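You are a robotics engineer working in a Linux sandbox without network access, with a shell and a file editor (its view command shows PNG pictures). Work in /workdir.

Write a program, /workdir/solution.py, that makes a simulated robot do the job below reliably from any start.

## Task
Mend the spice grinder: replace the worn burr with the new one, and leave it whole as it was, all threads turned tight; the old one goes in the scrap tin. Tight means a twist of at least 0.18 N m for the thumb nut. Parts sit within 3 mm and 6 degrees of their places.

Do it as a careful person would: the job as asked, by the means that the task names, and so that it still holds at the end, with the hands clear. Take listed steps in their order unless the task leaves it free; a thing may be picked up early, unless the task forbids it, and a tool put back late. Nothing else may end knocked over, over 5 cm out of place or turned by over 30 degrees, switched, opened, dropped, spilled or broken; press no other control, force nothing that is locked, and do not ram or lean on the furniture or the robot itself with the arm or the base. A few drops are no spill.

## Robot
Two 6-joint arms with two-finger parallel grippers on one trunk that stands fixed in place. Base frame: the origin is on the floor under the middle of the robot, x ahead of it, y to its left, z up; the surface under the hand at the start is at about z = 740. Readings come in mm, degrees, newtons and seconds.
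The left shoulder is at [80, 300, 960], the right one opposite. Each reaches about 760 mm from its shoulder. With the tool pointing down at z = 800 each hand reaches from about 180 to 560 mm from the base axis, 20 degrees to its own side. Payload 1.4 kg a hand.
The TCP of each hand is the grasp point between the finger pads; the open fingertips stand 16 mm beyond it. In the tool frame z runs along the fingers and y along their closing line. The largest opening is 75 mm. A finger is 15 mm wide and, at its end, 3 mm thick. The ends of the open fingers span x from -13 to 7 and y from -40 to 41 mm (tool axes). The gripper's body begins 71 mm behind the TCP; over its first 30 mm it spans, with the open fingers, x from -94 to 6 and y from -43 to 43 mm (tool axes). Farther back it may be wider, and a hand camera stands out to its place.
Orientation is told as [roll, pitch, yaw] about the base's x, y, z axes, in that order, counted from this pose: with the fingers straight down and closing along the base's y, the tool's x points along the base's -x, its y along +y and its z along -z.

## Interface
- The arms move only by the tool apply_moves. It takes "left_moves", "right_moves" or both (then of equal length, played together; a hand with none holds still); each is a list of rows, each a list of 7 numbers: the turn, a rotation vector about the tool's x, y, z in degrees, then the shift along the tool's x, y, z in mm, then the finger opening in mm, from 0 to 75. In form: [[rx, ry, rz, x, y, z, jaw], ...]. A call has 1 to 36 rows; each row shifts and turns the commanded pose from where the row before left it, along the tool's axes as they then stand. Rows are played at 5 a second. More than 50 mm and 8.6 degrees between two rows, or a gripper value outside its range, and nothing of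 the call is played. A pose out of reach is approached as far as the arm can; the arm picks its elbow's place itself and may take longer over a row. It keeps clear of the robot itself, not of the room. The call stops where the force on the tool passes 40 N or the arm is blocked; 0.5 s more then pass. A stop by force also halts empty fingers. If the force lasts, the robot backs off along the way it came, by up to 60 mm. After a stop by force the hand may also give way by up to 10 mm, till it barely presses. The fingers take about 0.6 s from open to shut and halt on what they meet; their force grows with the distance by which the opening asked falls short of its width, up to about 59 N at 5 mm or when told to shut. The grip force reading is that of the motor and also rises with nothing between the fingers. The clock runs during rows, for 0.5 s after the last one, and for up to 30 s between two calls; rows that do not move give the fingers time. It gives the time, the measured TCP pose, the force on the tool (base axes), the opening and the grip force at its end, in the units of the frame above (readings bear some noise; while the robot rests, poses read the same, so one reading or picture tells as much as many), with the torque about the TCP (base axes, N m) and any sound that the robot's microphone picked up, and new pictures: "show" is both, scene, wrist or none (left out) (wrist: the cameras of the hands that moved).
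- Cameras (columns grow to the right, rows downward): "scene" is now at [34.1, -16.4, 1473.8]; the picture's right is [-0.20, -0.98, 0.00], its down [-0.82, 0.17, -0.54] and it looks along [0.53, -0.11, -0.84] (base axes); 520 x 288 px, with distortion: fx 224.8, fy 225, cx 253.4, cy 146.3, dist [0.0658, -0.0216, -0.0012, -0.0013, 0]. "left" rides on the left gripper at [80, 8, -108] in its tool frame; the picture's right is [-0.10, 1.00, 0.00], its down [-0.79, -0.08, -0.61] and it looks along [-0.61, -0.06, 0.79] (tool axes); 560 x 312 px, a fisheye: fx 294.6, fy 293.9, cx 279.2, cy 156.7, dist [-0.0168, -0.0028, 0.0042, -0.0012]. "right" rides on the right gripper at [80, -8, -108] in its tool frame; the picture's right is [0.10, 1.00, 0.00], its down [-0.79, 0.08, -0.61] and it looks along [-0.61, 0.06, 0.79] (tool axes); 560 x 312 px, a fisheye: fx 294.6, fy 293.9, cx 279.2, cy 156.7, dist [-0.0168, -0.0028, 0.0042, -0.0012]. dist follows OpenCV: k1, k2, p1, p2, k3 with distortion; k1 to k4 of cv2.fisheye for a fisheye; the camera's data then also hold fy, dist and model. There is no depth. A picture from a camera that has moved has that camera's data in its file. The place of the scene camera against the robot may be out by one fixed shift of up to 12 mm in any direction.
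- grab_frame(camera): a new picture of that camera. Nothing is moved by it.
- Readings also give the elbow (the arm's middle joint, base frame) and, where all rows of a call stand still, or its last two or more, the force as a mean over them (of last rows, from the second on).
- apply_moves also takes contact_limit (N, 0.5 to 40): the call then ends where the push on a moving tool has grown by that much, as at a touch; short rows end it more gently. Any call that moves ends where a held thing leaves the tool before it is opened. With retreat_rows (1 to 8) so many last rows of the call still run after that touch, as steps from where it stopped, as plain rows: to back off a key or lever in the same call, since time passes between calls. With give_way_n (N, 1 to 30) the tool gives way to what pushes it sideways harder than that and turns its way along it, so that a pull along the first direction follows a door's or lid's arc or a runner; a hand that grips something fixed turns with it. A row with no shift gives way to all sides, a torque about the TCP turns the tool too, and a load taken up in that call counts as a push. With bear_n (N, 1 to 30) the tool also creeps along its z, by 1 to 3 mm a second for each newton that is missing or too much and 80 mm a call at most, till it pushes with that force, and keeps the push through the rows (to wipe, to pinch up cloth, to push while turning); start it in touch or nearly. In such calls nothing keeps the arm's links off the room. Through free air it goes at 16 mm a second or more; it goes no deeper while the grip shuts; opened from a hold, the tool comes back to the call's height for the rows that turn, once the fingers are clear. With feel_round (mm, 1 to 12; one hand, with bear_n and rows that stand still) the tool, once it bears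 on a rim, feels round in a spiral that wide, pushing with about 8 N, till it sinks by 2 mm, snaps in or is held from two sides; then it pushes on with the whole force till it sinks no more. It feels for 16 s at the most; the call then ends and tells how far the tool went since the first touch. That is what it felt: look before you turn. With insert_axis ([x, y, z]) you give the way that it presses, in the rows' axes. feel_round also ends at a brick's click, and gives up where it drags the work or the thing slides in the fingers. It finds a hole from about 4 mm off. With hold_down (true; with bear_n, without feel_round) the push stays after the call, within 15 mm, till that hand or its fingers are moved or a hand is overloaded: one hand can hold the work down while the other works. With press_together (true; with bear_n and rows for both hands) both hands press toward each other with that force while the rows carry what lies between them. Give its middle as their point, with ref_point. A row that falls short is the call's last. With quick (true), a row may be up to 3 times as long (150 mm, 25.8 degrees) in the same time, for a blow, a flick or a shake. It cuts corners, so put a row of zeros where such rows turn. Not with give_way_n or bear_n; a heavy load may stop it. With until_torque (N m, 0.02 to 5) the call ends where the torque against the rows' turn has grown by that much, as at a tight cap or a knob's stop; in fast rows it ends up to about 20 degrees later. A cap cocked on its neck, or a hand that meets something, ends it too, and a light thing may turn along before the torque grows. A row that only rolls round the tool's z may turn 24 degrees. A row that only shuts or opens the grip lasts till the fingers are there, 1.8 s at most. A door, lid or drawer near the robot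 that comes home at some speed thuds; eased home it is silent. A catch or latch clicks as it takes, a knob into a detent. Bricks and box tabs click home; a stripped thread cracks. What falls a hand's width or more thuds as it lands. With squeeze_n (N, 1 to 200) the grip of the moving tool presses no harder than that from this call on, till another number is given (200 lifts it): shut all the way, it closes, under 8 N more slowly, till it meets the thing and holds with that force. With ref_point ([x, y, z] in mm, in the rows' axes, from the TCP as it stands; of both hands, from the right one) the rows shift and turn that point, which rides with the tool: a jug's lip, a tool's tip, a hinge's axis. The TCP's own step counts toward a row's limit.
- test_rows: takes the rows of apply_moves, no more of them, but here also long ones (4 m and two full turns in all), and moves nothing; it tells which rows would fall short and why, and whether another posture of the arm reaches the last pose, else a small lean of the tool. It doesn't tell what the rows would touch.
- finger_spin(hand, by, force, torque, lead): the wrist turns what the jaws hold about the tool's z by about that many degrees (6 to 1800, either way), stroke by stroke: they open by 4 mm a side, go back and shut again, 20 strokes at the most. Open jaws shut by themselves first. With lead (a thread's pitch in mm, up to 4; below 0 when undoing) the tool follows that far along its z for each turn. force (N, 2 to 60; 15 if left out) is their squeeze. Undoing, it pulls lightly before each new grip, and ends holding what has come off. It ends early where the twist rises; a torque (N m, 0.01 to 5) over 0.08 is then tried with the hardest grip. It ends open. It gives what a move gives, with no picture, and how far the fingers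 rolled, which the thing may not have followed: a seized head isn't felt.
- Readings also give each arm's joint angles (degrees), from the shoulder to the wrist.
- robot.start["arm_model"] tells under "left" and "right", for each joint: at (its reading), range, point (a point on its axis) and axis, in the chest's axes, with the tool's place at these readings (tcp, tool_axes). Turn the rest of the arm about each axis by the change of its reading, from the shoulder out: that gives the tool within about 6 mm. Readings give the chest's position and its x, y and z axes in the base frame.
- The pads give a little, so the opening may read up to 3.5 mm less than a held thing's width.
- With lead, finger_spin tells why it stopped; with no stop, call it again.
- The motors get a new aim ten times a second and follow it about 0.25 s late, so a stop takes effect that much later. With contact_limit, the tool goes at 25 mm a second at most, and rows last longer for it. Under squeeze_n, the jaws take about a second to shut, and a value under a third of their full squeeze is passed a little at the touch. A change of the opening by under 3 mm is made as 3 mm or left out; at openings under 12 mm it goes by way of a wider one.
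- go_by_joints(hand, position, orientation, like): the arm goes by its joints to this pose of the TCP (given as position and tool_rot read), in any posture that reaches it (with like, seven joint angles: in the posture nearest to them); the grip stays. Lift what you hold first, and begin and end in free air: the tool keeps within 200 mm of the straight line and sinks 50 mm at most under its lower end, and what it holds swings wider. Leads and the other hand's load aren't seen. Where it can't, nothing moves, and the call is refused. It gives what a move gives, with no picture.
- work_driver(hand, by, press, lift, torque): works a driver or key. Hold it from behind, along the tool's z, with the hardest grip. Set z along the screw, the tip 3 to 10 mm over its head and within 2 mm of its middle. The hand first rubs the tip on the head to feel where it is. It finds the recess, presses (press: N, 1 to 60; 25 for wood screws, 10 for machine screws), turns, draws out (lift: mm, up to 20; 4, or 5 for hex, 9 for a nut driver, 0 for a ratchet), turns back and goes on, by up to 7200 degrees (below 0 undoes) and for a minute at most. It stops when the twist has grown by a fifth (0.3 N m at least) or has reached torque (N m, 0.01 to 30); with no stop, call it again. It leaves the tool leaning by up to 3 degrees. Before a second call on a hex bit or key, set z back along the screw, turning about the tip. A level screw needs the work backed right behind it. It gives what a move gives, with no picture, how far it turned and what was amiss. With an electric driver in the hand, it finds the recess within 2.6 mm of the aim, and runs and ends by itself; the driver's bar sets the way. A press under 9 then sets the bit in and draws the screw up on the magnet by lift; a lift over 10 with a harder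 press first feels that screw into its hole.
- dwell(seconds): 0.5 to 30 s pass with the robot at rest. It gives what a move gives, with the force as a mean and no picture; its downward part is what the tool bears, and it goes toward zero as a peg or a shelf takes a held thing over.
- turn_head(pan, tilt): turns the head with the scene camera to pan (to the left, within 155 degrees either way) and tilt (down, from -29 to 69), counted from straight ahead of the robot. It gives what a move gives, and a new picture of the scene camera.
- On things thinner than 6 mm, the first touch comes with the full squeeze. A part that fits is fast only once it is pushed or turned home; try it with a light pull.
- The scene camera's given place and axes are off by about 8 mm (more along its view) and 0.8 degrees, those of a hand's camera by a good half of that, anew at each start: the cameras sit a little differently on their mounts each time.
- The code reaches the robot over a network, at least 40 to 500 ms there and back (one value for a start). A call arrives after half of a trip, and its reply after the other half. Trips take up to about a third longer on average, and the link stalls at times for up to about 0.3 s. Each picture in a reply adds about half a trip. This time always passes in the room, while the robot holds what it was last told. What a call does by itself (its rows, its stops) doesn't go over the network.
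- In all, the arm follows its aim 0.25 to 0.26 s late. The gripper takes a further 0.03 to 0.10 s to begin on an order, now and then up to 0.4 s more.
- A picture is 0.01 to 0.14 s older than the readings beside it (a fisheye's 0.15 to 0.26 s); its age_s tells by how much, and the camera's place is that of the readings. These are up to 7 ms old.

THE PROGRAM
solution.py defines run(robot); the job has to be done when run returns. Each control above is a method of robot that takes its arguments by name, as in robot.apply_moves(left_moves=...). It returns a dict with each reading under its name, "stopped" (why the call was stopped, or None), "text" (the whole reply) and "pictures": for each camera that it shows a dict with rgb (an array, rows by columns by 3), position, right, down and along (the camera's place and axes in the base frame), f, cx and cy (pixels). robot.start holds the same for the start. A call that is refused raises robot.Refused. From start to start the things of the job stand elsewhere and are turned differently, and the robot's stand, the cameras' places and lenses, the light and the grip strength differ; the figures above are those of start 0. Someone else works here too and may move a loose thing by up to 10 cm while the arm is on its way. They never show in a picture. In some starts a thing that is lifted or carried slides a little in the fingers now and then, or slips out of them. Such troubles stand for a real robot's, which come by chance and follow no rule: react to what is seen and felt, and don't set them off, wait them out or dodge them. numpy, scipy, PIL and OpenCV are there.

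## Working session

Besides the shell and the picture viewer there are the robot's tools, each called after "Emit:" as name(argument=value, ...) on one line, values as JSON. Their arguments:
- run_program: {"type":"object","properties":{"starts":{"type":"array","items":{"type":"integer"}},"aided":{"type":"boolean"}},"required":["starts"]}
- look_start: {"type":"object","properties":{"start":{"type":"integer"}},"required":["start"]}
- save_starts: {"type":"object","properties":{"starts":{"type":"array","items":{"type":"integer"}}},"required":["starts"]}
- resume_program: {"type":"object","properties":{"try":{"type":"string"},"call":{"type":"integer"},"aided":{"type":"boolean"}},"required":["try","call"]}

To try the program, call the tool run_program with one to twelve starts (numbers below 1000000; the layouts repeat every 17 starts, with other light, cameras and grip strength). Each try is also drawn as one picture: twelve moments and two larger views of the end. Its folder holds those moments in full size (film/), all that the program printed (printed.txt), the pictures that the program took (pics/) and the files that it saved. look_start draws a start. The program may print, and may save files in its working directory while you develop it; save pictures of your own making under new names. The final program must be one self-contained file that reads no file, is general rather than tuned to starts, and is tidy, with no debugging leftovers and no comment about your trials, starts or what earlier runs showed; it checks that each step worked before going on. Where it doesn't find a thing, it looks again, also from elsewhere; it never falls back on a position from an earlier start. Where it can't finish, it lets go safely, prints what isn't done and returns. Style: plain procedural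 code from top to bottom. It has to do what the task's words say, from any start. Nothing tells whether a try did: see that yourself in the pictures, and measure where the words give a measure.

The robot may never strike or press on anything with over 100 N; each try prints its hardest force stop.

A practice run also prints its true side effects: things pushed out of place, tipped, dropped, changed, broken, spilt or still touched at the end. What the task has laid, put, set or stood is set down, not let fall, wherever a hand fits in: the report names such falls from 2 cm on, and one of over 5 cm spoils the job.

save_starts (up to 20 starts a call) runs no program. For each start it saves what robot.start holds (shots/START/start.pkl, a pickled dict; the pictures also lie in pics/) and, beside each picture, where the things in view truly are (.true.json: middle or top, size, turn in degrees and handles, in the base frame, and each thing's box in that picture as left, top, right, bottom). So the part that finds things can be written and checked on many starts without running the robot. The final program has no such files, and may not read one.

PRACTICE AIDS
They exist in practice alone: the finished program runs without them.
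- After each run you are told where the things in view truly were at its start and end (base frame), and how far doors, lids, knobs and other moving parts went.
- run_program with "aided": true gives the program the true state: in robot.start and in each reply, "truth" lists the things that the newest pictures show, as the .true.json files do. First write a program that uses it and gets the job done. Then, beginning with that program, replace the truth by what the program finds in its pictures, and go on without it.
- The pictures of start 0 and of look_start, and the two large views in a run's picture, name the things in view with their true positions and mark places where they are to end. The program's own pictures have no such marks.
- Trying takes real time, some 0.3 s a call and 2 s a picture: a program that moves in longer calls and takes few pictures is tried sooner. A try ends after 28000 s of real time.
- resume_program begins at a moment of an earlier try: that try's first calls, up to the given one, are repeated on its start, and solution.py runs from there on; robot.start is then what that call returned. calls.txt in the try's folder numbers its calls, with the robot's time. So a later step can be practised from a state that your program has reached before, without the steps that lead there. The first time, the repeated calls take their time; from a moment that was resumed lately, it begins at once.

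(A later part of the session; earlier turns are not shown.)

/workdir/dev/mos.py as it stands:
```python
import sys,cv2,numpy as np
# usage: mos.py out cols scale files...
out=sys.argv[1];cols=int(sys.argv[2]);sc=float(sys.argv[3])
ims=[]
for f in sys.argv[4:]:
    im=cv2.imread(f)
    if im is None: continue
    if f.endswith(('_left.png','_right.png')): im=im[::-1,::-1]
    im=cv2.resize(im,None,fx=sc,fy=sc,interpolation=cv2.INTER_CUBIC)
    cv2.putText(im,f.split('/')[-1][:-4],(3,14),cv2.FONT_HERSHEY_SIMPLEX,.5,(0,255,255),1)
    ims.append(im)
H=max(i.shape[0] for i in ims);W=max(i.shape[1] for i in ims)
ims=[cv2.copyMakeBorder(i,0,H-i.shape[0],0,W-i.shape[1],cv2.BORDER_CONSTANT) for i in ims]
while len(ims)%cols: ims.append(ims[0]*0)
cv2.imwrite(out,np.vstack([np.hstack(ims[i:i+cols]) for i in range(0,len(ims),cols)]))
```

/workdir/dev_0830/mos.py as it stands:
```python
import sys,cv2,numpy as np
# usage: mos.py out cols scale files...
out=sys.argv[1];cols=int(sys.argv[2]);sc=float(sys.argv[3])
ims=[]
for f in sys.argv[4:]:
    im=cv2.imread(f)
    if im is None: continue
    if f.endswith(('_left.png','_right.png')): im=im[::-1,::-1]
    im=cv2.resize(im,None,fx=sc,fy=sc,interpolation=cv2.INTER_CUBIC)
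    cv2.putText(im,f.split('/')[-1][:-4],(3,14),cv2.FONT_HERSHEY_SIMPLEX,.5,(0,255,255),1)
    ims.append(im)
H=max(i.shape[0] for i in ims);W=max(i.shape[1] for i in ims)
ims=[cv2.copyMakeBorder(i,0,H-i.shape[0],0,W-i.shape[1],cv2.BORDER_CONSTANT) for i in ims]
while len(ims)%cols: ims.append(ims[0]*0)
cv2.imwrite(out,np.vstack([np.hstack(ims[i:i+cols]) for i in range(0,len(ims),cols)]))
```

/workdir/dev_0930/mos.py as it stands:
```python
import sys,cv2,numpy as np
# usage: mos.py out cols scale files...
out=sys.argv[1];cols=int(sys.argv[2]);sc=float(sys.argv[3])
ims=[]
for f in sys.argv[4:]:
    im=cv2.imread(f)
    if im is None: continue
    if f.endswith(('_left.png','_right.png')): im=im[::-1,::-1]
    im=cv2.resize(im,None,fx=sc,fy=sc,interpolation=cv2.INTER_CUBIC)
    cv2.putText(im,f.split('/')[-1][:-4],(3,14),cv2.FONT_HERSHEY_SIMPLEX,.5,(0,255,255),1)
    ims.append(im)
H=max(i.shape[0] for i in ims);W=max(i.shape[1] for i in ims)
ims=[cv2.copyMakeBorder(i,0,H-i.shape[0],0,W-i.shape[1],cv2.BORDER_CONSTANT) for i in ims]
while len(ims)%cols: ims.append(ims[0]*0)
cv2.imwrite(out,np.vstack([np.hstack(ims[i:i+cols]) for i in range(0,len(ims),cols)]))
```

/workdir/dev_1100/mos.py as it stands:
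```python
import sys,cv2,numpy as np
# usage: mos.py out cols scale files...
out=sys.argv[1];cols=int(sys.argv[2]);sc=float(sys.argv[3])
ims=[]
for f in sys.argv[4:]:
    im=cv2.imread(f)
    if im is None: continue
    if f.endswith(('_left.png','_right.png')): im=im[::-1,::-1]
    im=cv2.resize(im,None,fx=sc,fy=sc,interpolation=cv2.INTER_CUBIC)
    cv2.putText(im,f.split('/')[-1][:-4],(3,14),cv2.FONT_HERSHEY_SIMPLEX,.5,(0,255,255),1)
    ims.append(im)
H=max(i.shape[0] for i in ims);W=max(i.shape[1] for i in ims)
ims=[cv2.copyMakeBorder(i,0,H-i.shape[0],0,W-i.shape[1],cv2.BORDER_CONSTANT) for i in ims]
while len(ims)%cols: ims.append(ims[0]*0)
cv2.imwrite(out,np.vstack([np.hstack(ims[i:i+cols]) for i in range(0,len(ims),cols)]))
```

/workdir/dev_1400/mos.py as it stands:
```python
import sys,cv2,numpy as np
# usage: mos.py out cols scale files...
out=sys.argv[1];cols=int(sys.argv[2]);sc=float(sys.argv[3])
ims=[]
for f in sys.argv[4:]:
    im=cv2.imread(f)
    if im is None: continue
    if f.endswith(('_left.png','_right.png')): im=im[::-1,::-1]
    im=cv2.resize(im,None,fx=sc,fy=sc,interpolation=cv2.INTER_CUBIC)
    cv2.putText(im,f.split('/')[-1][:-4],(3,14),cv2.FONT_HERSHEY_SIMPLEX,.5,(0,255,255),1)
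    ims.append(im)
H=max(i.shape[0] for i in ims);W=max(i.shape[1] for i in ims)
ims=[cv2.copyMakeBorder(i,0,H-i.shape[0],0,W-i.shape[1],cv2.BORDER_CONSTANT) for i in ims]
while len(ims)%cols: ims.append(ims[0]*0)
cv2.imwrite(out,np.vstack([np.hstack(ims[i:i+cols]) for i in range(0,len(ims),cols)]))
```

```bash
cd /workdir/runs/020_start75; grep -n "hover\|  sink" log.txt | tail -14 | cut -c1-200; cd ../020_start70; grep -B14 "grinder is not where" log.txt | cut -c1-200 | head -20; grep -A3 "held thing left" log.txt | cut -c1-150; cd /workdir/dev; python3 mos.py /tmp/a.png 3 1 ../runs/020_start70/v11[56]_right.png ../runs/020_start75/v11[89]_right.png ../runs/020_start75/v120_right.png ../runs/020_start75/v14[456]_right.png ../runs/020_start75/v138_right.png
```

```text
440:  sink 1 16.8 [ 0.34 -0.15  1.72  0.27 -0.58 -0.15] [0.   0.1  0.37] [-0.06 -0.75  0.    0.    0.    0.  ]
441:  sink 1 0.0 [ 0.16 -0.49 -0.06 -0.01 -0.23  0.25] [-1.42 -0.36  1.84] [-0.06 -0.75  0.    0.    0.    0.  ]
461:  hover [-0.78 -0.74 13.01 -0.26  0.86 -0.03]
465:  hover [-1.44 -0.52 -0.32  0.26  0.67  0.19]
469:  hover [-0.07 -0.36  0.87  0.33  0.49 -0.02]
472:  sink 1 13.5 [-0.27 -1.39 -1.98  0.26  0.18  0.13] [ 0.56 -0.36  1.6 ] [ 0.19  0.97  0.    0.    0.   -0.09]
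475:  sink 1 0.0 [ 0.17 -0.63  0.6   0.46  0.06  0.11] [ 0.17 -0.12  1.8 ] [ 0.07  1.41  0.    0.    0.   -0.16]
495:  hover [ 1.24 -8.95  5.58 -0.72  0.88 -1.14]
499:  hover [ 1.07 -0.83 -1.84 -0.97 -0.88 -0.19]
503:  hover [-0.93 -0.31  0.16 -0.88 -0.54 -0.08]
507:  hover [ 0.14  0.91 -1.03 -0.83 -0.87 -0.13]
511:  hover [ 0.48  0.73 -0.69 -0.82 -0.84 -0.17]
514:  sink 1 5.5 [ 0.37  3.77  5.    0.02 -0.64  0.55] [-0.15  0.74  1.96] [-0.26 -2.64  0.    0.    0.    0.  ]
517:  sink 2 5.5 [ 0.63 -0.34  0.75 -0.27 -0.77  0.1 ] [1.87 0.63 1.51] [-0.77 -2.34  0.    0.    0.    0.  ]
  travel 20 963 0 [380.67  80.79 843.44] 6 12 8
  part hopper 112 0.8 [ 0.36 -0.75 -1.63  0.03  0.18  0.07]
  part hopper 113 0.66 [ 0.69 -0.41  0.14  0.16  0.14 -0.54]
  settle 1 [-0.15  0.47 -1.12]
  part hopper 114 0.65 [-0.99  0.4  -0.9  -0.22 -0.29  0.42]
904.1 gripped w 18.9 31.0 F [-2.8, -3.92, 1.31] T [0.05, 0.07, 0.08]  base [537, -260, 828] y-121 t0 | hopper [386, 80, 777] y-76 t1
  lift [ -6.91 -10.45 -17.89  -2.62   2.13   0.22]
  lift [-1.44 -0.3  -0.66 -0.06  0.01 -0.19]
  grip 115 0.72 [-1.09  0.15 -1.48  0.13 -0.34 -0.1 ] w 18.9
  spokes 3 3.69 0.71
  travel 20 1008 0 [ 538.99 -262.38 1003.  ] 10 12 2
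  grip 116 0.63 [ 0.1  -0.08  0.08  0.07  0.15 -0.09] w 18.9
  spokes 2 2.68 0.99
  grinder 116 0.0 [0. 0. 0. 0. 0. 0.]
TROUBLE 915.0 ('the grinder is not where it was', 'grinder')
STOPPED stopped in row 6 (right hand): the held thing left the tool; the commanded pose is now the measured one _joint angles: [4.7, 9.9, 0.0, 86.3, 8
TROUBLE 1179.9 ('the arm was stopped (stopped in row 6 (right hand): the held thing left the tool; the commanded pose is now the measured one)',)
  travel 20 1010 0 [ 333.88 -358.22 1010.  ] 1 5 1
  travel 20 1010 0 [ 333.88 -241.78 1010.  ] 1 6 1
  travel 20 1007 0 [ 297.45 -151.62 1010.  ] 1 6 1
--
STOPPED stopped in row 6 (right hand): the held thing left the tool; the commanded pose is now the measured one 1.1 | right_joint angles: [30.5, 11.5,
TROUBLE 1340.5 ('the arm was stopped (stopped in row 6 (right hand): the held thing left the tool; the commanded pose is now the measured one)',)
  travel 20 961 0 [ 297.47 -100.74 1010.  ] 1 8 1
  travel 20 1010 0 [ 359.44 -219.77 1010.  ] 1 7 1
  travel 20 1010 0 [ 365.29 -353.83 1010.  ] 1 7 1
```

View /tmp/a.png

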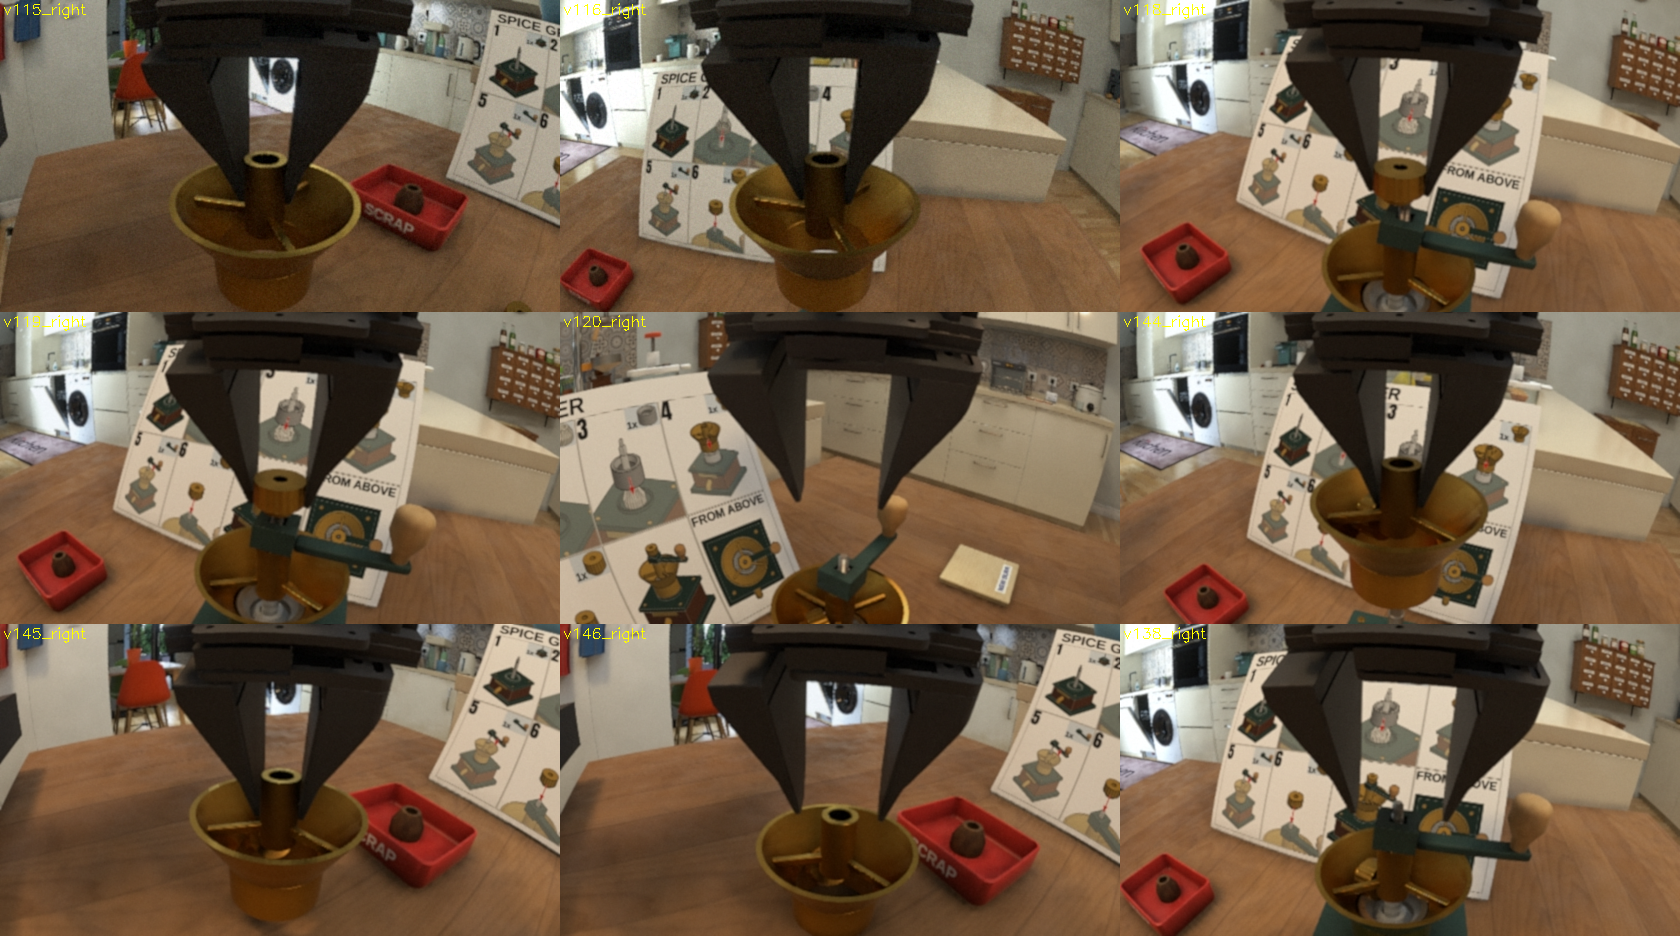

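```bash
cd /workdir/runs; python3 - <<'E'
import glob,re
for f in sorted(glob.glob('01[789]_*/log.txt')+glob.glob('020_*/log.txt')):
    L=open(f).read().split('\n');step=''
    for i,l in enumerate(L):
        if l.startswith('====='): step=l.split()[1]
        if step=='10' and ' down ' in l and L[i-1].startswith('  sink'):
            k=L[i-1].split()[1];m=re.findall(r'\[([^\]]*)\]',L[i-1])
            nxt=[x for x in L[i:i+8] if 'on shaft' in x or 'fitted' in x]
            print(f[:11],'k',k,'miss',m[0][:18],'F',m[1],'|',l.split('| nut')[-1],'->',nxt[0][14:40] if nxt else '',nxt[1].split('| nut')[-1] if len(nxt)>1 else '')
E
```

```text
017_start19 k 1 miss  0.29 -0.55  0.14  F 6.35 0.05 1.65 |  [541, -264, 920] y-104 t0 ->  0.74 [-0.52 -0.29  5.47 -  [541, -264, 920] y-174 t0
017_start19 k 1 miss -0.47 -0.69  0.43  F  6.48 -0.71  2.75 |  [541, -264, 920] y-44 t0 ->  0.69 [-0.39 -0.34  5.43 -  [541, -264, 920] y-113 t0
017_start22 k 1 miss  0.13 -0.24 -0.01  F 0.54 0.47 2.59 |  [477, -167, 920] y-29 t0 ->  0.73 [-0.58 -0.6   5.91    [477, -167, 920] y-104 t0 | worn burr [571, 196, 756] y-66 t0
017_start24 k 3 miss  0.29 -0.47  0.08  F -0.75 -0.15  1.85 |  [517, -196, 920] y-78 t0 ->  0.72 [-0.32 -0.33  5.63    [517, -196, 920] y-148 t0
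017_start26 k 2 miss -0.12 -0.34  0.3   F 1.31 0.58 4.35 |  [484, -157, 920] y-20 t0 ->  0.77 [-0.47 -0.38  5.29    [484, -157, 920] y-101 t0
017_start28 k 1 miss  0.79 -0.53 -0.01  F  0.52 -0.46  2.48 |  [456, -162, 920] y-84 t0 ->  0.63 [-0.2  -0.35  5.82    [456, -162, 920] y-163 t0
017_start30 k 1 miss  1.12 -0.27  0.12  F 6.56 1.67 1.95 |  [489, -115, 920] y-114 t0 ->  0.64 [-1.79 -0.92  8.32    [489, -115, 920] y177 t0
017_start32 k 1 miss  0.29 -0.23  0.35  F  1.01 -0.06  3.34 |  [528, -272, 920] y-117 t0 ->  0.72 [-0.13 -0.24  5.5     [528, -272, 920] y179 t0
017_start33 k 1 miss  0.15  0.54  0.12  F -0.49 -0.5   2.14 |  [483, -193, 920] y1 t0 ->  0.84 [-0.09  0.01  5.21 -  [483, -193, 920] y-79 t0 | worn burr [677, 18, 756] y-112 t0
018_start35 k 1 miss  0.92  0.32  1.04  F 4.69 2.18 1.08 |  [473, -157, 922] y124 t1 ->  0.68 [-0.09 -0.13  5.68 -  [473, -157, 920] y49 t0 | worn burr [581, 189, 756] y-57 t0
018_start38 k 1 miss -0.   -0.96  0.17  F -0.86 -0.29  2.31 |  [496, -269, 920] y-73 t0 ->  0.73 [-0.43 -0.28  5.61    [496, -269, 920] y-146 t0
018_start39 k 1 miss  1.26  0.42  1.84  F  0.98 -0.46  1.97 |  [478, -167, 923] y-39 t1 ->  0.25 [  0.23   0.69 -14.7 
018_start40 k 2 miss  0.61  1.18  0.11  F  0.26 -0.53  2.69 |  [460, -232, 921] y-130 t1 ->  0.81 [-0.35 -0.06  5.49    [460, -233, 920] y147 t0
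018_start41 k 1 miss  0.67 -0.7  -0.08  F 1.44 0.36 2.64 |  [519, -196, 920] y59 t0 ->  0.73 [-0.06 -0.31  5.75    [519, -196, 920] y-10 t0
018_start42 k 2 miss  0.43 -0.44  0.32  F  2.8  -0.05  5.28 |  [483, -209, 920] y177 t0 ->  0.82 [-0.04 -0.18  5.58    [483, -210, 920] y102 t0 | worn burr [645, 70, 756] y-100 t0
018_start44 k 1 miss   0.24  -0.91   0. F  1.55 -0.38  4.26 |  [438, -210, 920] y-168 t0 ->  0.78 [-0.08 -0.24  5.87    [438, -210, 920] y108 t0
018_start45 k 1 miss  0.11  0.56  0.    F  0.45 -0.08  2.99 |  [456, -162, 920] y-72 t0 ->  0.69 [-0.3  -0.27  5.35    [456, -162, 920] y-152 t0
018_start46 k 1 miss  0.6   0.06 -0.04  F -1.68 -0.73  3.31 |  [386, -228, 920] y-123 t0 ->  0.7 [-0.12 -0.22  5.53  0  [386, -228, 920] y152 t0
018_start47 k 1 miss -0.11 -0.91  0.36  F 1.07 0.57 6.12 |  [475, -121, 920] y-114 t0 ->  0.65 [-0.32 -0.5   5.64    [475, -121, 920] y173 t0
018_start50 k 1 miss  0.66  1.   -0.43  F  0.37 -0.38  2.56 |  [483, -193, 920] y-140 t0 ->  0.75 [-0.37 -0.18  5.23 -  [483, -193, 920] y140 t0 | worn burr [679, 17, 756] y-117 t0
019_start54 k 3 miss  0.45 -0.6   0.35  F 1.88 0.34 2.59 |  [528, -193, 920] y-60 t0 ->  0.68 [-0.09 -0.28  5.59    [528, -193, 920] y-134 t0
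019_start56 k 2 miss  1.13 -0.2   0.07  F 2.67 0.5  5.05 |  [480, -166, 920] y-118 t0 ->  0.81 [ 0.16 -0.15  5.84 -  [480, -166, 920] y163 t0
019_start57 k 10 miss  0.49 -0.7   0.37  F 4.58 0.93 0.96 |  [458, -230, 920] y-135 t0 ->  0.74 [-0.04 -0.24  5.86    [458, -230, 920] y143 t0 | worn burr [580, 169, 756] y-64 t0
019_start58 k 1 miss -0.76  0.35 -1.34  F 6.75 3.2  2.27 |  [517, -195, 925] y9 t180 ->  0.59 [-0.11  0.04 -3.65   
019_start58 k 1 miss  0.88  0.04 -0.17  F 6.23 1.63 2.59 |  [519, -196, 920] y-45 t0 ->  0.66 [-0.02 -0.05  5.4  -  [519, -196, 920] y-76 t0
019_start61 k 3 miss -0.16 -1.09  0.42  F -0.01  0.88  3.56 |  [438, -210, 920] y177 t0 ->  0.82 [-0.48 -0.39  5.5     [438, -211, 920] y92 t0
019_start63 k 1 miss  0.82  0.3  -0.03  F  0.02 -0.18  2.28 |  [387, -228, 920] y-166 t0 ->  0.78 [-0.06 -0.11  5.73 -  [387, -228, 920] y153 t0
020_start64 k 1 miss  0.3   0.5   0.09  F 0.67 0.95 5.65 |  [493, -112, 920] y-141 t0 ->  0.71 [ 0.12  0.11  5.17 -  [493, -112, 920] y150 t0
020_start65 k 1 miss -0.04 -0.1  -2.34  F -0.55 -0.81  1.52 |  [500, -138, 920] y105 t173 ->  0.64 [-0.45 -0.23 -4.19   
020_start65 k 3 miss -0.1   0.34  0.2   F 1.4  0.58 2.38 |  [498, -139, 920] y-24 t0 ->  0.69 [-0.16 -0.19  5.25    [498, -139, 920] y-99 t0 | worn burr [624, 148, 756] y-99 t0
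020_start66 k 3 miss  0.17 -0.88  0.22  F  0.76 -0.22  3.53 |  [528, -272, 920] y-112 t0 ->  0.76 [-0.23 -0.36  5.68    [528, -272, 920] y-177 t0
020_start69 k 1 miss  0.79  0.77  0.14  F  0.22 -0.01  2.43 |  [476, -156, 920] y-10 t0 ->  0.6 [ 0.3   0.07  5.44 -0  [476, -156, 920] y-84 t0 | worn burr [571, 191, 756] y-62 t0
020_start70 k 4 miss  0.98 -0.84 -0.16  F  0.87 -0.66  2.34 |  [542, -263, 920] y-117 t0 ->  0.63 [-0.22 -0.36  5.47    [542, -263, 920] y174 t0
020_start71 k 14 miss  2.91 -0.65  8.38  F 0.02 0.04 1.88 | TROUBLE 1532.7 ('the nut does not go down the shaft',) ->  
020_start71 k 3 miss  0.23  0.51  0.06  F 0.25 0.49 1.22 |  [528, -193, 920] y-96 t0 ->  0.75 [ 0.03  0.03  5.15 -  [528, -193, 920] y-171 t0
020_start72 k 1 miss  0.75 -0.92 -0.13  F -0.52 -1.07  2.4  |  [496, -269, 920] y-71 t0 ->  0.77 [-0.21 -0.3   5.65    [496, -269, 920] y-145 t0
020_start73 k 6 miss  1.98 -0.03  0.86  F -0.95  0.28  1.89 |  [479, -166, 922] y-36 t1 ->  0.68 [-0.05 -0.45  5.94    [480, -166, 920] y-110 t0
020_start74 k 1 miss  0.51 -0.28 -0.11  F -0.94 -0.3   2.67 |  [460, -233, 920] y-142 t0 ->  0.84 [-0.27 -0.18  5.78 -  [460, -233, 920] y134 t0 | worn burr [586, 169, 756] y-63 t0
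020_start75 k 2 miss  0.63 -0.34  0.75  F 1.87 0.63 1.51 |  [519, -196, 922] y-75 t1 ->  0.27 [ -0.8   -0.13 -15.8 
```

```bash
cd /workdir/runs; python3 - <<'E'
import glob,re
for f in sorted(glob.glob('019_*/log.txt')+glob.glob('020_*/log.txt')):
    L=open(f).read().split('\n');step='';out=[]
    for i,l in enumerate(L):
        if l.startswith('====='): step=l.split()[1]
        if step=='08' and l.startswith('  hover') : out.append(L[i-1][9:40].replace('  ',' '))
        if step=='08' and l.startswith('  sink') and l.split()[1]!='1': out.append('RETRY')
    print(f[:11],*out[:5],out.count('RETRY'))
E
sed -n '/^def visible/,$p' /workdir/dev/vis.py
```

```text
019_start52 0
019_start53 0
019_start54  169 0.77 [ 2.7 -0.67 1.26 -0  170 0.74 [ 1.36 2.14 1.9 -0  171 0.8 [ 0.67 1.78 1.2  0. 0
019_start55 0
019_start56  113 0.84 [ 1.28 -0.52 0.32 -0  114 0.85 [-0.29 1.33 0.21 0  115 0.91 [-0.08 0.94 0.2  0 0
019_start57  121 0.74 [-1.05 1.53 0.32 0  122 0.84 [-2.6  3.64 0.9  0  123 0.68 [-1.93 4.13 0.39 0 0
019_start58  94 0.79 [ 0.86 0.93 0.46 0.  95 0.85 [ 0.75 -1.35 -0.02 -0. 0
019_start59 0
019_start60 0
019_start61  98 0.74 [ 1.47 -0.95 0.46 -0.  99 0.88 [ 0.93 0.44 0.41 0.  100 0.83 [ 0.67 1.56 0.31 0 0
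019_start62 0
019_start63  110 0.88 [ 1.04 -1.41 0.08 -0  111 0.87 [ 1.11 -1.82 0.05 -0 0
020_start64  116 0.83 [ 2.52 -2.31 0.52 -0  117 0.82 [ 2.48 -1.22 0.7 -0 0
020_start65  93 0.8 [ 1.75 0.43 0.54 0.1  94 0.79 [ 1.36 -2.45 0.34 -0.  95 0.77 [ 1.45 -1.26 0.39 -0. 0
020_start66  119 0.92 [ 0.92 -0.08 0.29 -0  120 0.89 [ 0.37 0.22 0.06 -0 0
020_start67 0
020_start68 0
020_start69  129 0.74 [ 1.09 0.69 0.43 0  130 0.75 [ 1.2  0.52 0.47 0 RETRY 1
020_start70  192 0.73 [ 0.51 1.4  0.22 0  193 0.95 [ 1.3  2.63 0.5  0 0
020_start71  103 0.88 [ 2.23 -0.32 0.56 -0  104 0.87 [ 1.31 1.68 0.88 0  105 0.9 [ 1.84 1.41 0.98 0. 0
020_start72  122 0.9 [ 0.14 1.15 0.32 0.  123 0.77 [ 0.1  1.94 0.5  0 0
020_start73  101 0.87 [ 1.55 -1.32 0.46 -0  102 0.91 [ 0.9 -0.46 0.24 -0 0
020_start74  91 0.79 [ 2.  -1.47 0.46 -0.  92 0.8 [ 0.79 -3.18 -0.23 -0.3 0
020_start75  95 0.83 [ 0.91 1.36 0.64 0.  96 0.89 [ 1.43 0.91 0.52 0. RETRY 1
def visible(solids, T, view, spacing=0.012):
    """The outline of the solids at T that the view can see."""
    pic, C, others = view
    eye = apply(inv(T), C[:3, 3])
    marks = outline(solids, eye, spacing)
    X = apply(inv(C) @ T, marks[:, :3])
    uv = project(pic, X)
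    height, width = pic["rgb"].shape[:2]
    marks = marks[(X[:, 2] > 5) & (uv > 3).all(1) & (uv < [width - 4, height - 4]).all(1)]
    marks = marks[~hidden(marks[:, :3], eye, solids)]
    for other, place in others:
        marks = marks[~hidden(apply(inv(place) @ T, marks[:, :3]), apply(inv(place), C[:3, 3]), other)]
    way = unit(marks[:, :3] - eye)
    aside = unit(np.cross(way, marks[:, 3:6]))
    aside *= np.sign((aside * marks[:, 6:9]).sum(1))[:, None]
    beyond = eye + 3 * (marks[:, :3] + 0.8 * aside - eye)
    for colour in np.unique(marks[marks[:, 9] > 0, 9]):
        alike = np.flatnonzero(marks[:, 9] == colour)
        marks[alike[hidden(beyond[alike], eye, [s for s in solids if s["colour"] == colour])], 9] = 0
    return marks


def in_picture(marks, T, view):
    """Pixels of outline points, with their tangents and outward normals there."""
    pic, C = view[:2]
    M = inv(C) @ T
    uv = project(pic, apply(M, marks[:, :3]))
    along = unit(project(pic, apply(M, marks[:, :3] + 0.2 * marks[:, 3:6])) - uv)
    normal = along[:, ::-1] * [1, -1]
    outward = project(pic, apply(M, marks[:, :3] + 0.2 * marks[:, 6:9])) - uv
    return uv, along, normal * np.where((normal * outward).sum(1) < 0, -1, 1)[:, None]


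def edge_strength(inner, outer):
    """How much a step from the inner to the outer colour looks like an edge."""
    level = 0.5 * (inner[..., 0] + outer[..., 0]) + 30
    step = np.linalg.norm(outer - inner, axis=-1) / level
    return step ** 2 / (step ** 2 + 0.12 ** 2)


def edges_near(pic, uv, along, normal, reach):
    """Along each normal: the offsets of the edges within reach, and how well each fits."""
    s = np.arange(-reach - 2, reach + 2.01, 0.5)
    line = uv[:, None] + s[None, :, None] * normal[:, None]
    image = tones(pic, 0.6)
    profile = sum(sample(image, line + k * along[:, None]) for k in (-1.5, 0, 1.5)) / 3
    slope = np.linalg.norm(profile[:, 5:-1] - profile[:, 1:-5], axis=2)
    before, here, after = slope[:, :-2], slope[:, 1:-1], slope[:, 2:]
    peak = (here > before) & (here >= after)
    shift = 0.25 * (before - after) / np.minimum(before - 2 * here + after, -1e-6)
    strength = edge_strength(profile[:, 1:-7], profile[:, 7:-1]) * peak
    return s[4:-4] + np.clip(shift, -0.3, 0.3), strength


def refine(solids, T0, spread, views, pivot=None, start=None, widths=(3, 2, 1.3, 0.8, 0.6)):
    """Fits the pose of the solids to the edges in the views, starting from a belief about it.

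    spread is the covariance of that belief (mm and degrees about the pivot).
    Returns the pose, the share of the outline that lies on edges, and the covariance of the pose."""
    pivot = T0[:3, 3] if pivot is None else pivot
    x = np.zeros(6) if start is None else np.array(start, float)
    belief = inv(spread)
    info, share = belief, 0.0
    for width in widths:
        T = moved(T0, x, pivot)
        seen = []
        for view in views:
            marks = visible(solids, T, view)
            if len(marks):
                uv, along, normal = in_picture(marks, T, view)
                seen.append((view, marks, uv, normal, *edges_near(view[0], uv, along, normal, 2.5 * width + 1)))
        if not seen:
            return T, 0.0, spread
        for _ in range(4):
            poses = [moved(T0, x + d, pivot) for d in np.vstack([np.zeros(6), 0.01 * np.eye(6)])]
            info, pull, hits, count = belief.copy(), -belief @ x, 0.0, 0
            for view, marks, uv, normal, offset, strength in seen:
                d = [((project(view[0], apply(inv(view[1]) @ P, marks[:, :3])) - uv) * normal).sum(1) for P in poses]
                J = (np.array(d[1:]) - d[0]).T / 0.01
                miss = offset - d[0][:, None]
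                like = strength * np.exp(-0.5 * (miss / width) ** 2)
                total = like.sum(1)
                weight = total / (total + 0.15) * np.where(marks[:, 9] > 0, 1, 0.3) / (2 * width) ** 2
                info += J.T @ (J * weight[:, None])
                pull += J.T @ (weight * (like * miss).sum(1) / (total + 1e-9))
                hits, count = hits + like.max(1)[marks[:, 9] > 0].sum(), count + (marks[:, 9] > 0).sum()
            x += np.linalg.solve(info, pull)
            share = hits / max(count, 1)
    return moved(T0, x, pivot), share, inv(info)


def search(solids, T0, spread, views, pivot=None, tries=4000, keep=4):
    """Like refine, for a vague belief: tries many poses and refines the best few."""
    pivot = T0[:3, 3] if pivot is None else pivot
    root = np.linalg.cholesky(spread)
    random = np.random.default_rng(0)
    seen = [(view, visible(solids, T0, view, 0.03)) for view in views]
    seen = [(view, marks[marks[:, 9] > 0]) for view, marks in seen if (marks[:, 9] > 0).any()]
    if not seen:
        return T0, 0.0, spread

    def scores(z, blur):
        x = z @ root.T
        R = Rotation.from_rotvec(x[:, 3:], degrees=True).as_matrix()
        total, count = 0, 0
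        for view, marks in seen:
            pic, C = view[:2]
            points = (apply(T0, marks[:, :3]) - pivot) @ R.transpose(0, 2, 1) + (pivot + x[:, :3])[:, None]
            uv = project(pic, apply(inv(C), points))
            gap = 1.2 * blur * in_picture(marks, T0, view)[2]
            image = tones(pic, blur)
            total = total + edge_strength(sample(image, uv - gap), sample(image, uv + gap)).sum(1)
            count += len(marks)
        return total / count - 0.002 * (z * z).sum(1)

    z = 1.2 * random.standard_normal((tries, 6))
    for blur, jitter in ((3.0, 0.3), (2.0, 0.15), (1.4, 0.07)):
        z = z[np.argsort(-scores(z, blur))[:tries // 100]]
        z = np.vstack([z, np.repeat(z, 40, axis=0) + jitter * random.standard_normal((40 * len(z), 6))])
    z = z[np.argsort(-scores(z, 1.0))]
    picked = [z[0]]
    for candidate in z[1:400]:
        if len(picked) < keep and min(np.linalg.norm(candidate - p) for p in picked) > 0.8:
            picked.append(candidate)
    fits = [refine(solids, T0, spread, views, pivot, root @ p) for p in picked]
    return max(fits, key=lambda fit: fit[1])


def doubt(shift, tilt):
    return np.diag(np.concatenate([np.broadcast_to(shift, 3), np.broadcast_to(tilt, 3)]).astype(float) ** 2)
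```

```bash
cd /workdir/runs; for r in 020_start69 020_start75; do awk '/===== 08/{f=1} /===== 09/{f=0} f' $r/log.txt | grep "sink\|hover" | cut -c1-150; done; for r in 01[78]_*; do awk '/===== 08/{f=1} /===== 09/{f=0} f' $r/log.txt | grep -B3 "sink 2" | grep "sink 1"| cut -c1-150; done; echo; awk '/===== 10/{f=1} f' 020_start71/log.txt | grep "sink\|hover\|TROU\|grip \|grinder" | cut -c1-150 | head -64; grep -B12 -A3 "passed its limit" 020_start71/log.txt | grep -v "   try" | cut -c1-220 | head -30
```

```text
  hover [ 4.74 -8.18 14.9  -0.08  0.5  -0.19]
  hover [-0.19 -0.23 -0.25 -0.66 -0.17 -0.56]
  sink 1 84.2 [-0.11  1.54 -1.02  0.15 -0.07 -0.02] [ 6.22  2.87 -0.11] [0. 0. 0. 0. 0. 0.]
  sink 1 67.3 [ 0.47  2.19 -0.46  0.26 -0.35 -0.02] [1.33 0.71 0.39] [0. 0. 0. 0. 0. 0.]
  sink 1 50.5 [-0.03  2.49 -0.11  0.41 -0.72 -0.01] [0.65 0.57 0.43] [0. 0. 0. 0. 0. 0.]
  sink 1 33.7 [-0.25  0.34  5.41 -0.16 -0.33  0.15] [-0.37  0.2   1.11] [ 0.18 -0.24  0.    0.    0.    0.  ]
  sink 2 33.7 [-0.37  0.66 -2.12 -0.16 -0.32 -0.05] [0.27 0.17 0.5 ] [ 0.18 -0.24  0.    0.    0.    0.  ]
  sink 1 16.8 [ 0.19 -0.16 -0.38 -0.36 -0.08 -0.1 ] [-0.4  -0.38  0.68] [ 0.18 -0.24  0.    0.    0.    0.  ]
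  sink 1 0.0 [-0.2  -0.77  0.08 -0.47  0.2  -0.1 ] [-0.64 -0.38  3.09] [ 0.18 -0.24  0.    0.    0.    0.  ]
  hover [ -1.29 -10.29  12.13  -0.42   0.55  -1.18]
  hover [ 0.64  0.51  0.39 -0.92 -0.39 -0.14]
  sink 1 84.2 [-0.3   1.69 -4.66 -0.02 -0.03  0.09] [7.09 2.56 0.14] [0. 0. 0. 0. 0. 0.]
  sink 1 67.3 [ 0.2   1.38 -2.14  0.15  0.02  0.29] [1.64 1.17 0.3 ] [0. 0. 0. 0. 0. 0.]
  sink 1 50.5 [-0.14 -0.67 -1.46 -0.08 -0.15  0.05] [ 0.26  0.45 -0.32] [0. 0. 0. 0. 0. 0.]
  sink 1 33.7 [ 0.09  1.07  3.95  0.22 -0.39 -0.25] [-0.34  0.04  0.24] [-0.06 -0.75  0.    0.    0.    0.  ]
  sink 2 33.7 [ 0.16 -0.58  0.92  0.13 -0.41  0.  ] [0.47 0.03 0.82] [-0.06 -0.75  0.    0.    0.    0.  ]
  sink 1 16.8 [ 0.34 -0.15  1.72  0.27 -0.58 -0.15] [0.   0.1  0.37] [-0.06 -0.75  0.    0.    0.    0.  ]
  sink 1 0.0 [ 0.16 -0.49 -0.06 -0.01 -0.23  0.25] [-1.42 -0.36  1.84] [-0.06 -0.75  0.    0.    0.    0.  ]
  sink 1 50.5 [ 1.64  1.68  2.09  0.02 -0.43 -0.11] [0.35 0.72 0.54]
  sink 1 33.7 [-0.45  1.04 -1.66 -0.07 -0.52  0.34] [0.44 0.86 0.45]
  sink 1 16.8 [ 0.64  1.22  2.54  0.09 -0.83  0.34] [0.5  0.48 0.4 ]
  sink 1 84.2 [-0.93 -0.01 -2.78  0.04 -0.12  0.06] [1.32 0.31 0.3 ]
  sink 1 67.3 [ 2.03  2.39  3.54  0.6  -0.69  0.15] [0.09 0.46 0.25]

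  grip 181 0.67 [ 0.88  0.24  0.14  0.   -0.21  0.  ] w 24.7
  grip 182 0.78 [ 0.1   0.06 -0.05 -0.06  0.01  0.03] w 24.7
  grinder 182 0.65 [ 0.25  0.61  0.64  0.08 -0.05 -0.1 ]
  hover [-3.63 -5.23  8.49 -0.18  0.49 -0.04]
  grip 183 0.74 [ 0.06 -0.06 -0.19  0.01 -0.15 -0.01] w 24.7
  grinder 183 0.71 [-0.48  1.03  0.08  0.16  0.12  0.03]
  hover [-0.82 -0.5   0.18 -0.8  -0.84 -0.62]
  grip 184 0.78 [ 0.07 -0.   -0.08 -0.01 -0.05  0.  ] w 24.7
  grinder 184 0.71 [-0.07  0.9   0.53  0.07  0.05 -0.1 ]
  hover [ 0.19 -0.11  0.12 -0.67 -1.18 -0.67]
  grip 185 0.78 [-0.01 -0.03  0.14 -0.04  0.21  0.02] w 24.7
  grinder 185 0.71 [ 0.62 -1.04  0.06  0.17  0.08 -0.12]
  sink 1 5.5 [ 0.19  3.45  4.26  0.11 -0.57  0.08] [-3.23 -0.35  0.72] [-0.13 -2.42  0.    0.    0.    0.  ]
  grip 186 0.81 [-0.09 -0.06  0.03  0.01  0.13 -0.01] w 24.7
  grinder 186 0.68 [ 0.51 -1.96  0.22 -0.04  0.03 -0.26]
  sink 2 5.5 [ 2.69  4.62  6.12  0.53 -0.79  0.14] [0.95 0.77 1.78] [-2.08 -5.58  0.    0.    0.    0.  ]
  grip 187 0.81 [ 0.    0.14  0.03  0.01  0.08 -0.01] w 24.7
  grinder 187 0.7 [ 0.38 -2.06  0.28 -0.01  0.11 -0.24]
  sink 3 5.5 [ 1.05 -0.92  7.65  0.07 -0.87  0.54] [-0.89  0.33  1.01] [-2.8  -5.14  0.    0.    0.    0.  ]
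  grip 188 0.73 [-0.02 -0.03  0.02 -0.03  0.05  0.01] w 24.7
  grinder 188 0.7 [ 0.38 -1.67  0.62  0.08  0.11 -0.14]
  sink 4 5.5 [ 0.1  -1.21  4.02  0.14 -0.71  0.19] [1.14 0.49 1.64] [-2.69 -4.06  0.    0.    0.    0.  ]
  grip 189 0.71 [-0.02 -0.11 -0.09  0.03 -0.18 -0.02] w 24.7
  grinder 189 0.72 [ 0.46 -1.54  0.53  0.06  0.06 -0.04]
  sink 5 5.5 [ 0.14 -0.82  4.99  0.2  -0.88 -0.05] [1.38 0.7  1.53] [-3.18 -3.55  0.    0.    0.    0.  ]
  grip 190 0.79 [ 0.09  0.01 -0.11  0.02 -0.12 -0.01] w 24.7
  grinder 190 0.71 [ 0.04 -0.19  0.49  0.16  0.14 -0.1 ]
  sink 6 5.5 [ 0.06 -0.96  6.17  0.44 -0.87 -0.2 ] [0.78 0.17 1.69] [-2.8  -3.14  0.    0.    0.    0.  ]
  grip 191 0.64 [ 0.08 -0.06 -0.09 -0.03 -0.02  0.02] w 24.7
  grinder 191 0.71 [ 0.17 -0.97  0.29  0.16  0.1  -0.08]
  sink 7 5.5 [-0.98  1.46  6.24  0.32 -0.8   0.29] [-0.05  0.37  1.22] [-2.27 -3.6   0.    0.    0.    0.  ]
  grip 192 0.74 [ 0.07  0.09  0.08 -0.08  0.17  0.05] w 24.7
  grinder 192 0.72 [ 0.27 -1.51  0.55  0.19  0.13 -0.08]
  sink 8 5.5 [-0.77  1.63  4.67  0.39 -0.7   0.38] [1.56 1.19 1.54] [-2.05 -5.35  0.    0.    0.    0.  ]
  grip 193 0.81 [-0.09  0.02  0.04  0.05  0.14 -0.03] w 24.7
  grinder 193 0.7 [ 0.24 -1.64  0.12  0.09  0.11 -0.22]
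  sink 9 5.5 [ 1.25  1.11  6.86  0.33 -0.88  0.19] [0.69 0.35 1.2 ] [-2.19 -5.86  0.    0.    0.    0.  ]
  grip 194 0.75 [ 0.1  -0.03 -0.02 -0.03  0.08  0.02] w 24.7
  grinder 194 0.71 [ 0.7  -2.57  0.23  0.04  0.07 -0.11]
  sink 10 5.5 [-1.5   0.78  5.07  0.08 -0.52  0.44] [0.73 0.35 1.33] [-1.96 -6.07  0.    0.    0.    0.  ]
  grip 195 0.8 [-0.05  0.04 -0.05  0.06  0.05 -0.04] w 24.7
  grinder 195 0.71 [ 0.6  -1.98  0.51  0.04  0.06 -0.18]
  sink 11 5.5 [ 0.56 -0.4   7.11  0.31 -0.76  0.59] [0.18 0.92 1.61] [-1.94 -6.68  0.    0.    0.    0.  ]
  grip 196 0.81 [ 0.03  0.03  0.03  0.06  0.04 -0.04] w 24.7
  grinder 196 0.64 [ 0.44 -2.51  0.12 -0.16  0.06 -0.17]
  sink 12 5.5 [ 2.29 -1.59 10.05 -0.2  -0.99  0.04] [-0.1   0.19  2.24] [-3.22 -4.53  0.    0.    0.    0.  ]
  grip 197 0.74 [-0.01 -0.15 -0.14  0.03 -0.19 -0.02] w 24.7
  grinder 197 0.71 [ 0.51 -1.26  0.23  0.1   0.07 -0.08]
  sink 13 5.5 [-3.11 -1.57  6.46  0.36 -0.81  0.09] [0.9  0.87 1.53] [-2.05 -4.02  0.    0.    0.    0.  ]
  grip 198 0.79 [-0.08  0.13  0.24  0.03  0.21 -0.02] w 24.5
  grinder 198 0.67 [ 0.01 -0.41  0.21  0.05  0.1  -0.14]
  sink 14 5.5 [ 2.91 -0.65  8.38  0.28 -0.92 -0.21] [0.02 0.04 1.88] [-2.85 -3.84  0.    0.    0.    0.  ]
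TROUBLE 1532.7 ('the nut does not go down the shaft',)
  grip 199 0.75 [ 0.02 -0.03  0.04  0.01  0.13 -0.01] w 24.5
  grinder 199 0.6 [ 1.1  -1.31  0.27 -0.07 -0.2  -0.  ]
  hover [ 4.6   2.86 24.44  0.25 -0.99 -0.12]
  grip 200 0.72 [ 0.06 -0.12 -0.22  0.03 -0.15 -0.02] w 24.5
  grinder 200 0.72 [ 0.45 -1.26  1.18  0.11  0.06 -0.14]
  hover [-0.12  0.   -0.54 -0.57 -0.53  0.02]
  grip 201 0.74 [ 0.02  0.04  0.14 -0.04  0.19  0.01] w 24.5
  grinder 201 0.72 [ 0.11 -1.15  0.43  0.31  0.15 -0.08]
  sink 1 5.5 [ 0.42  1.21  2.81  0.03 -0.47 -0.12] [2.25 0.67 3.2 ] [-0.3  -0.85  0.    0.    0.    0.  ]
  grip 202 0.66 [-0.02  0.03  0.04 -0.02  0.11  0.01] w 24.5
  grinder 202 0.73 [ 0.39 -1.53  0.26  0.15  0.08 -0.06]
  recognise crank 0.8 [411.81 -25.3  742.86] [0.01 0.02 1.  ] -53
  choose crank cost -16 pitch 30 side -1 [ 0.  0. 14.] 22 16 lean 30
  travel 20 795 0 [408.11 -28.1  795.28] 1 3 1
  part crank 117 0.91 [ 0.74  1.44 -0.56  0.3   0.15  0.42]
  part crank 118 0.91 [-0.5   1.1  -0.68  0.22  0.03 -0.  ]
  settle 3 [0.29 0.44 0.73]
  part crank 119 0.9 [-0.01  0.09  0.28  0.31  0.03  0.24]
STOPPED stopped in row 1 (right hand): the force on the tool passed its limit at 40 N (the readings are from after the stop); the commanded pose is now the measured one 1176.0] | right joints allow a turn about the tool'
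TROUBLE 990.2 ('the arm was stopped (stopped in row 1 (right hand): the force on the tool passed its limit at 40 N (the readings are from after the stop); the commanded pose is now the measured one)',)
  choose crank cost -16 pitch 30 side -0 [ 0.  0. 14.] 22 16 lean 30
  travel 20 794 0 [408.38 -25.51 794.32] 1 1 1
  part crank 120 0.92 [ 0.7   0.85  0.45  0.08 -0.03  0.09]
```

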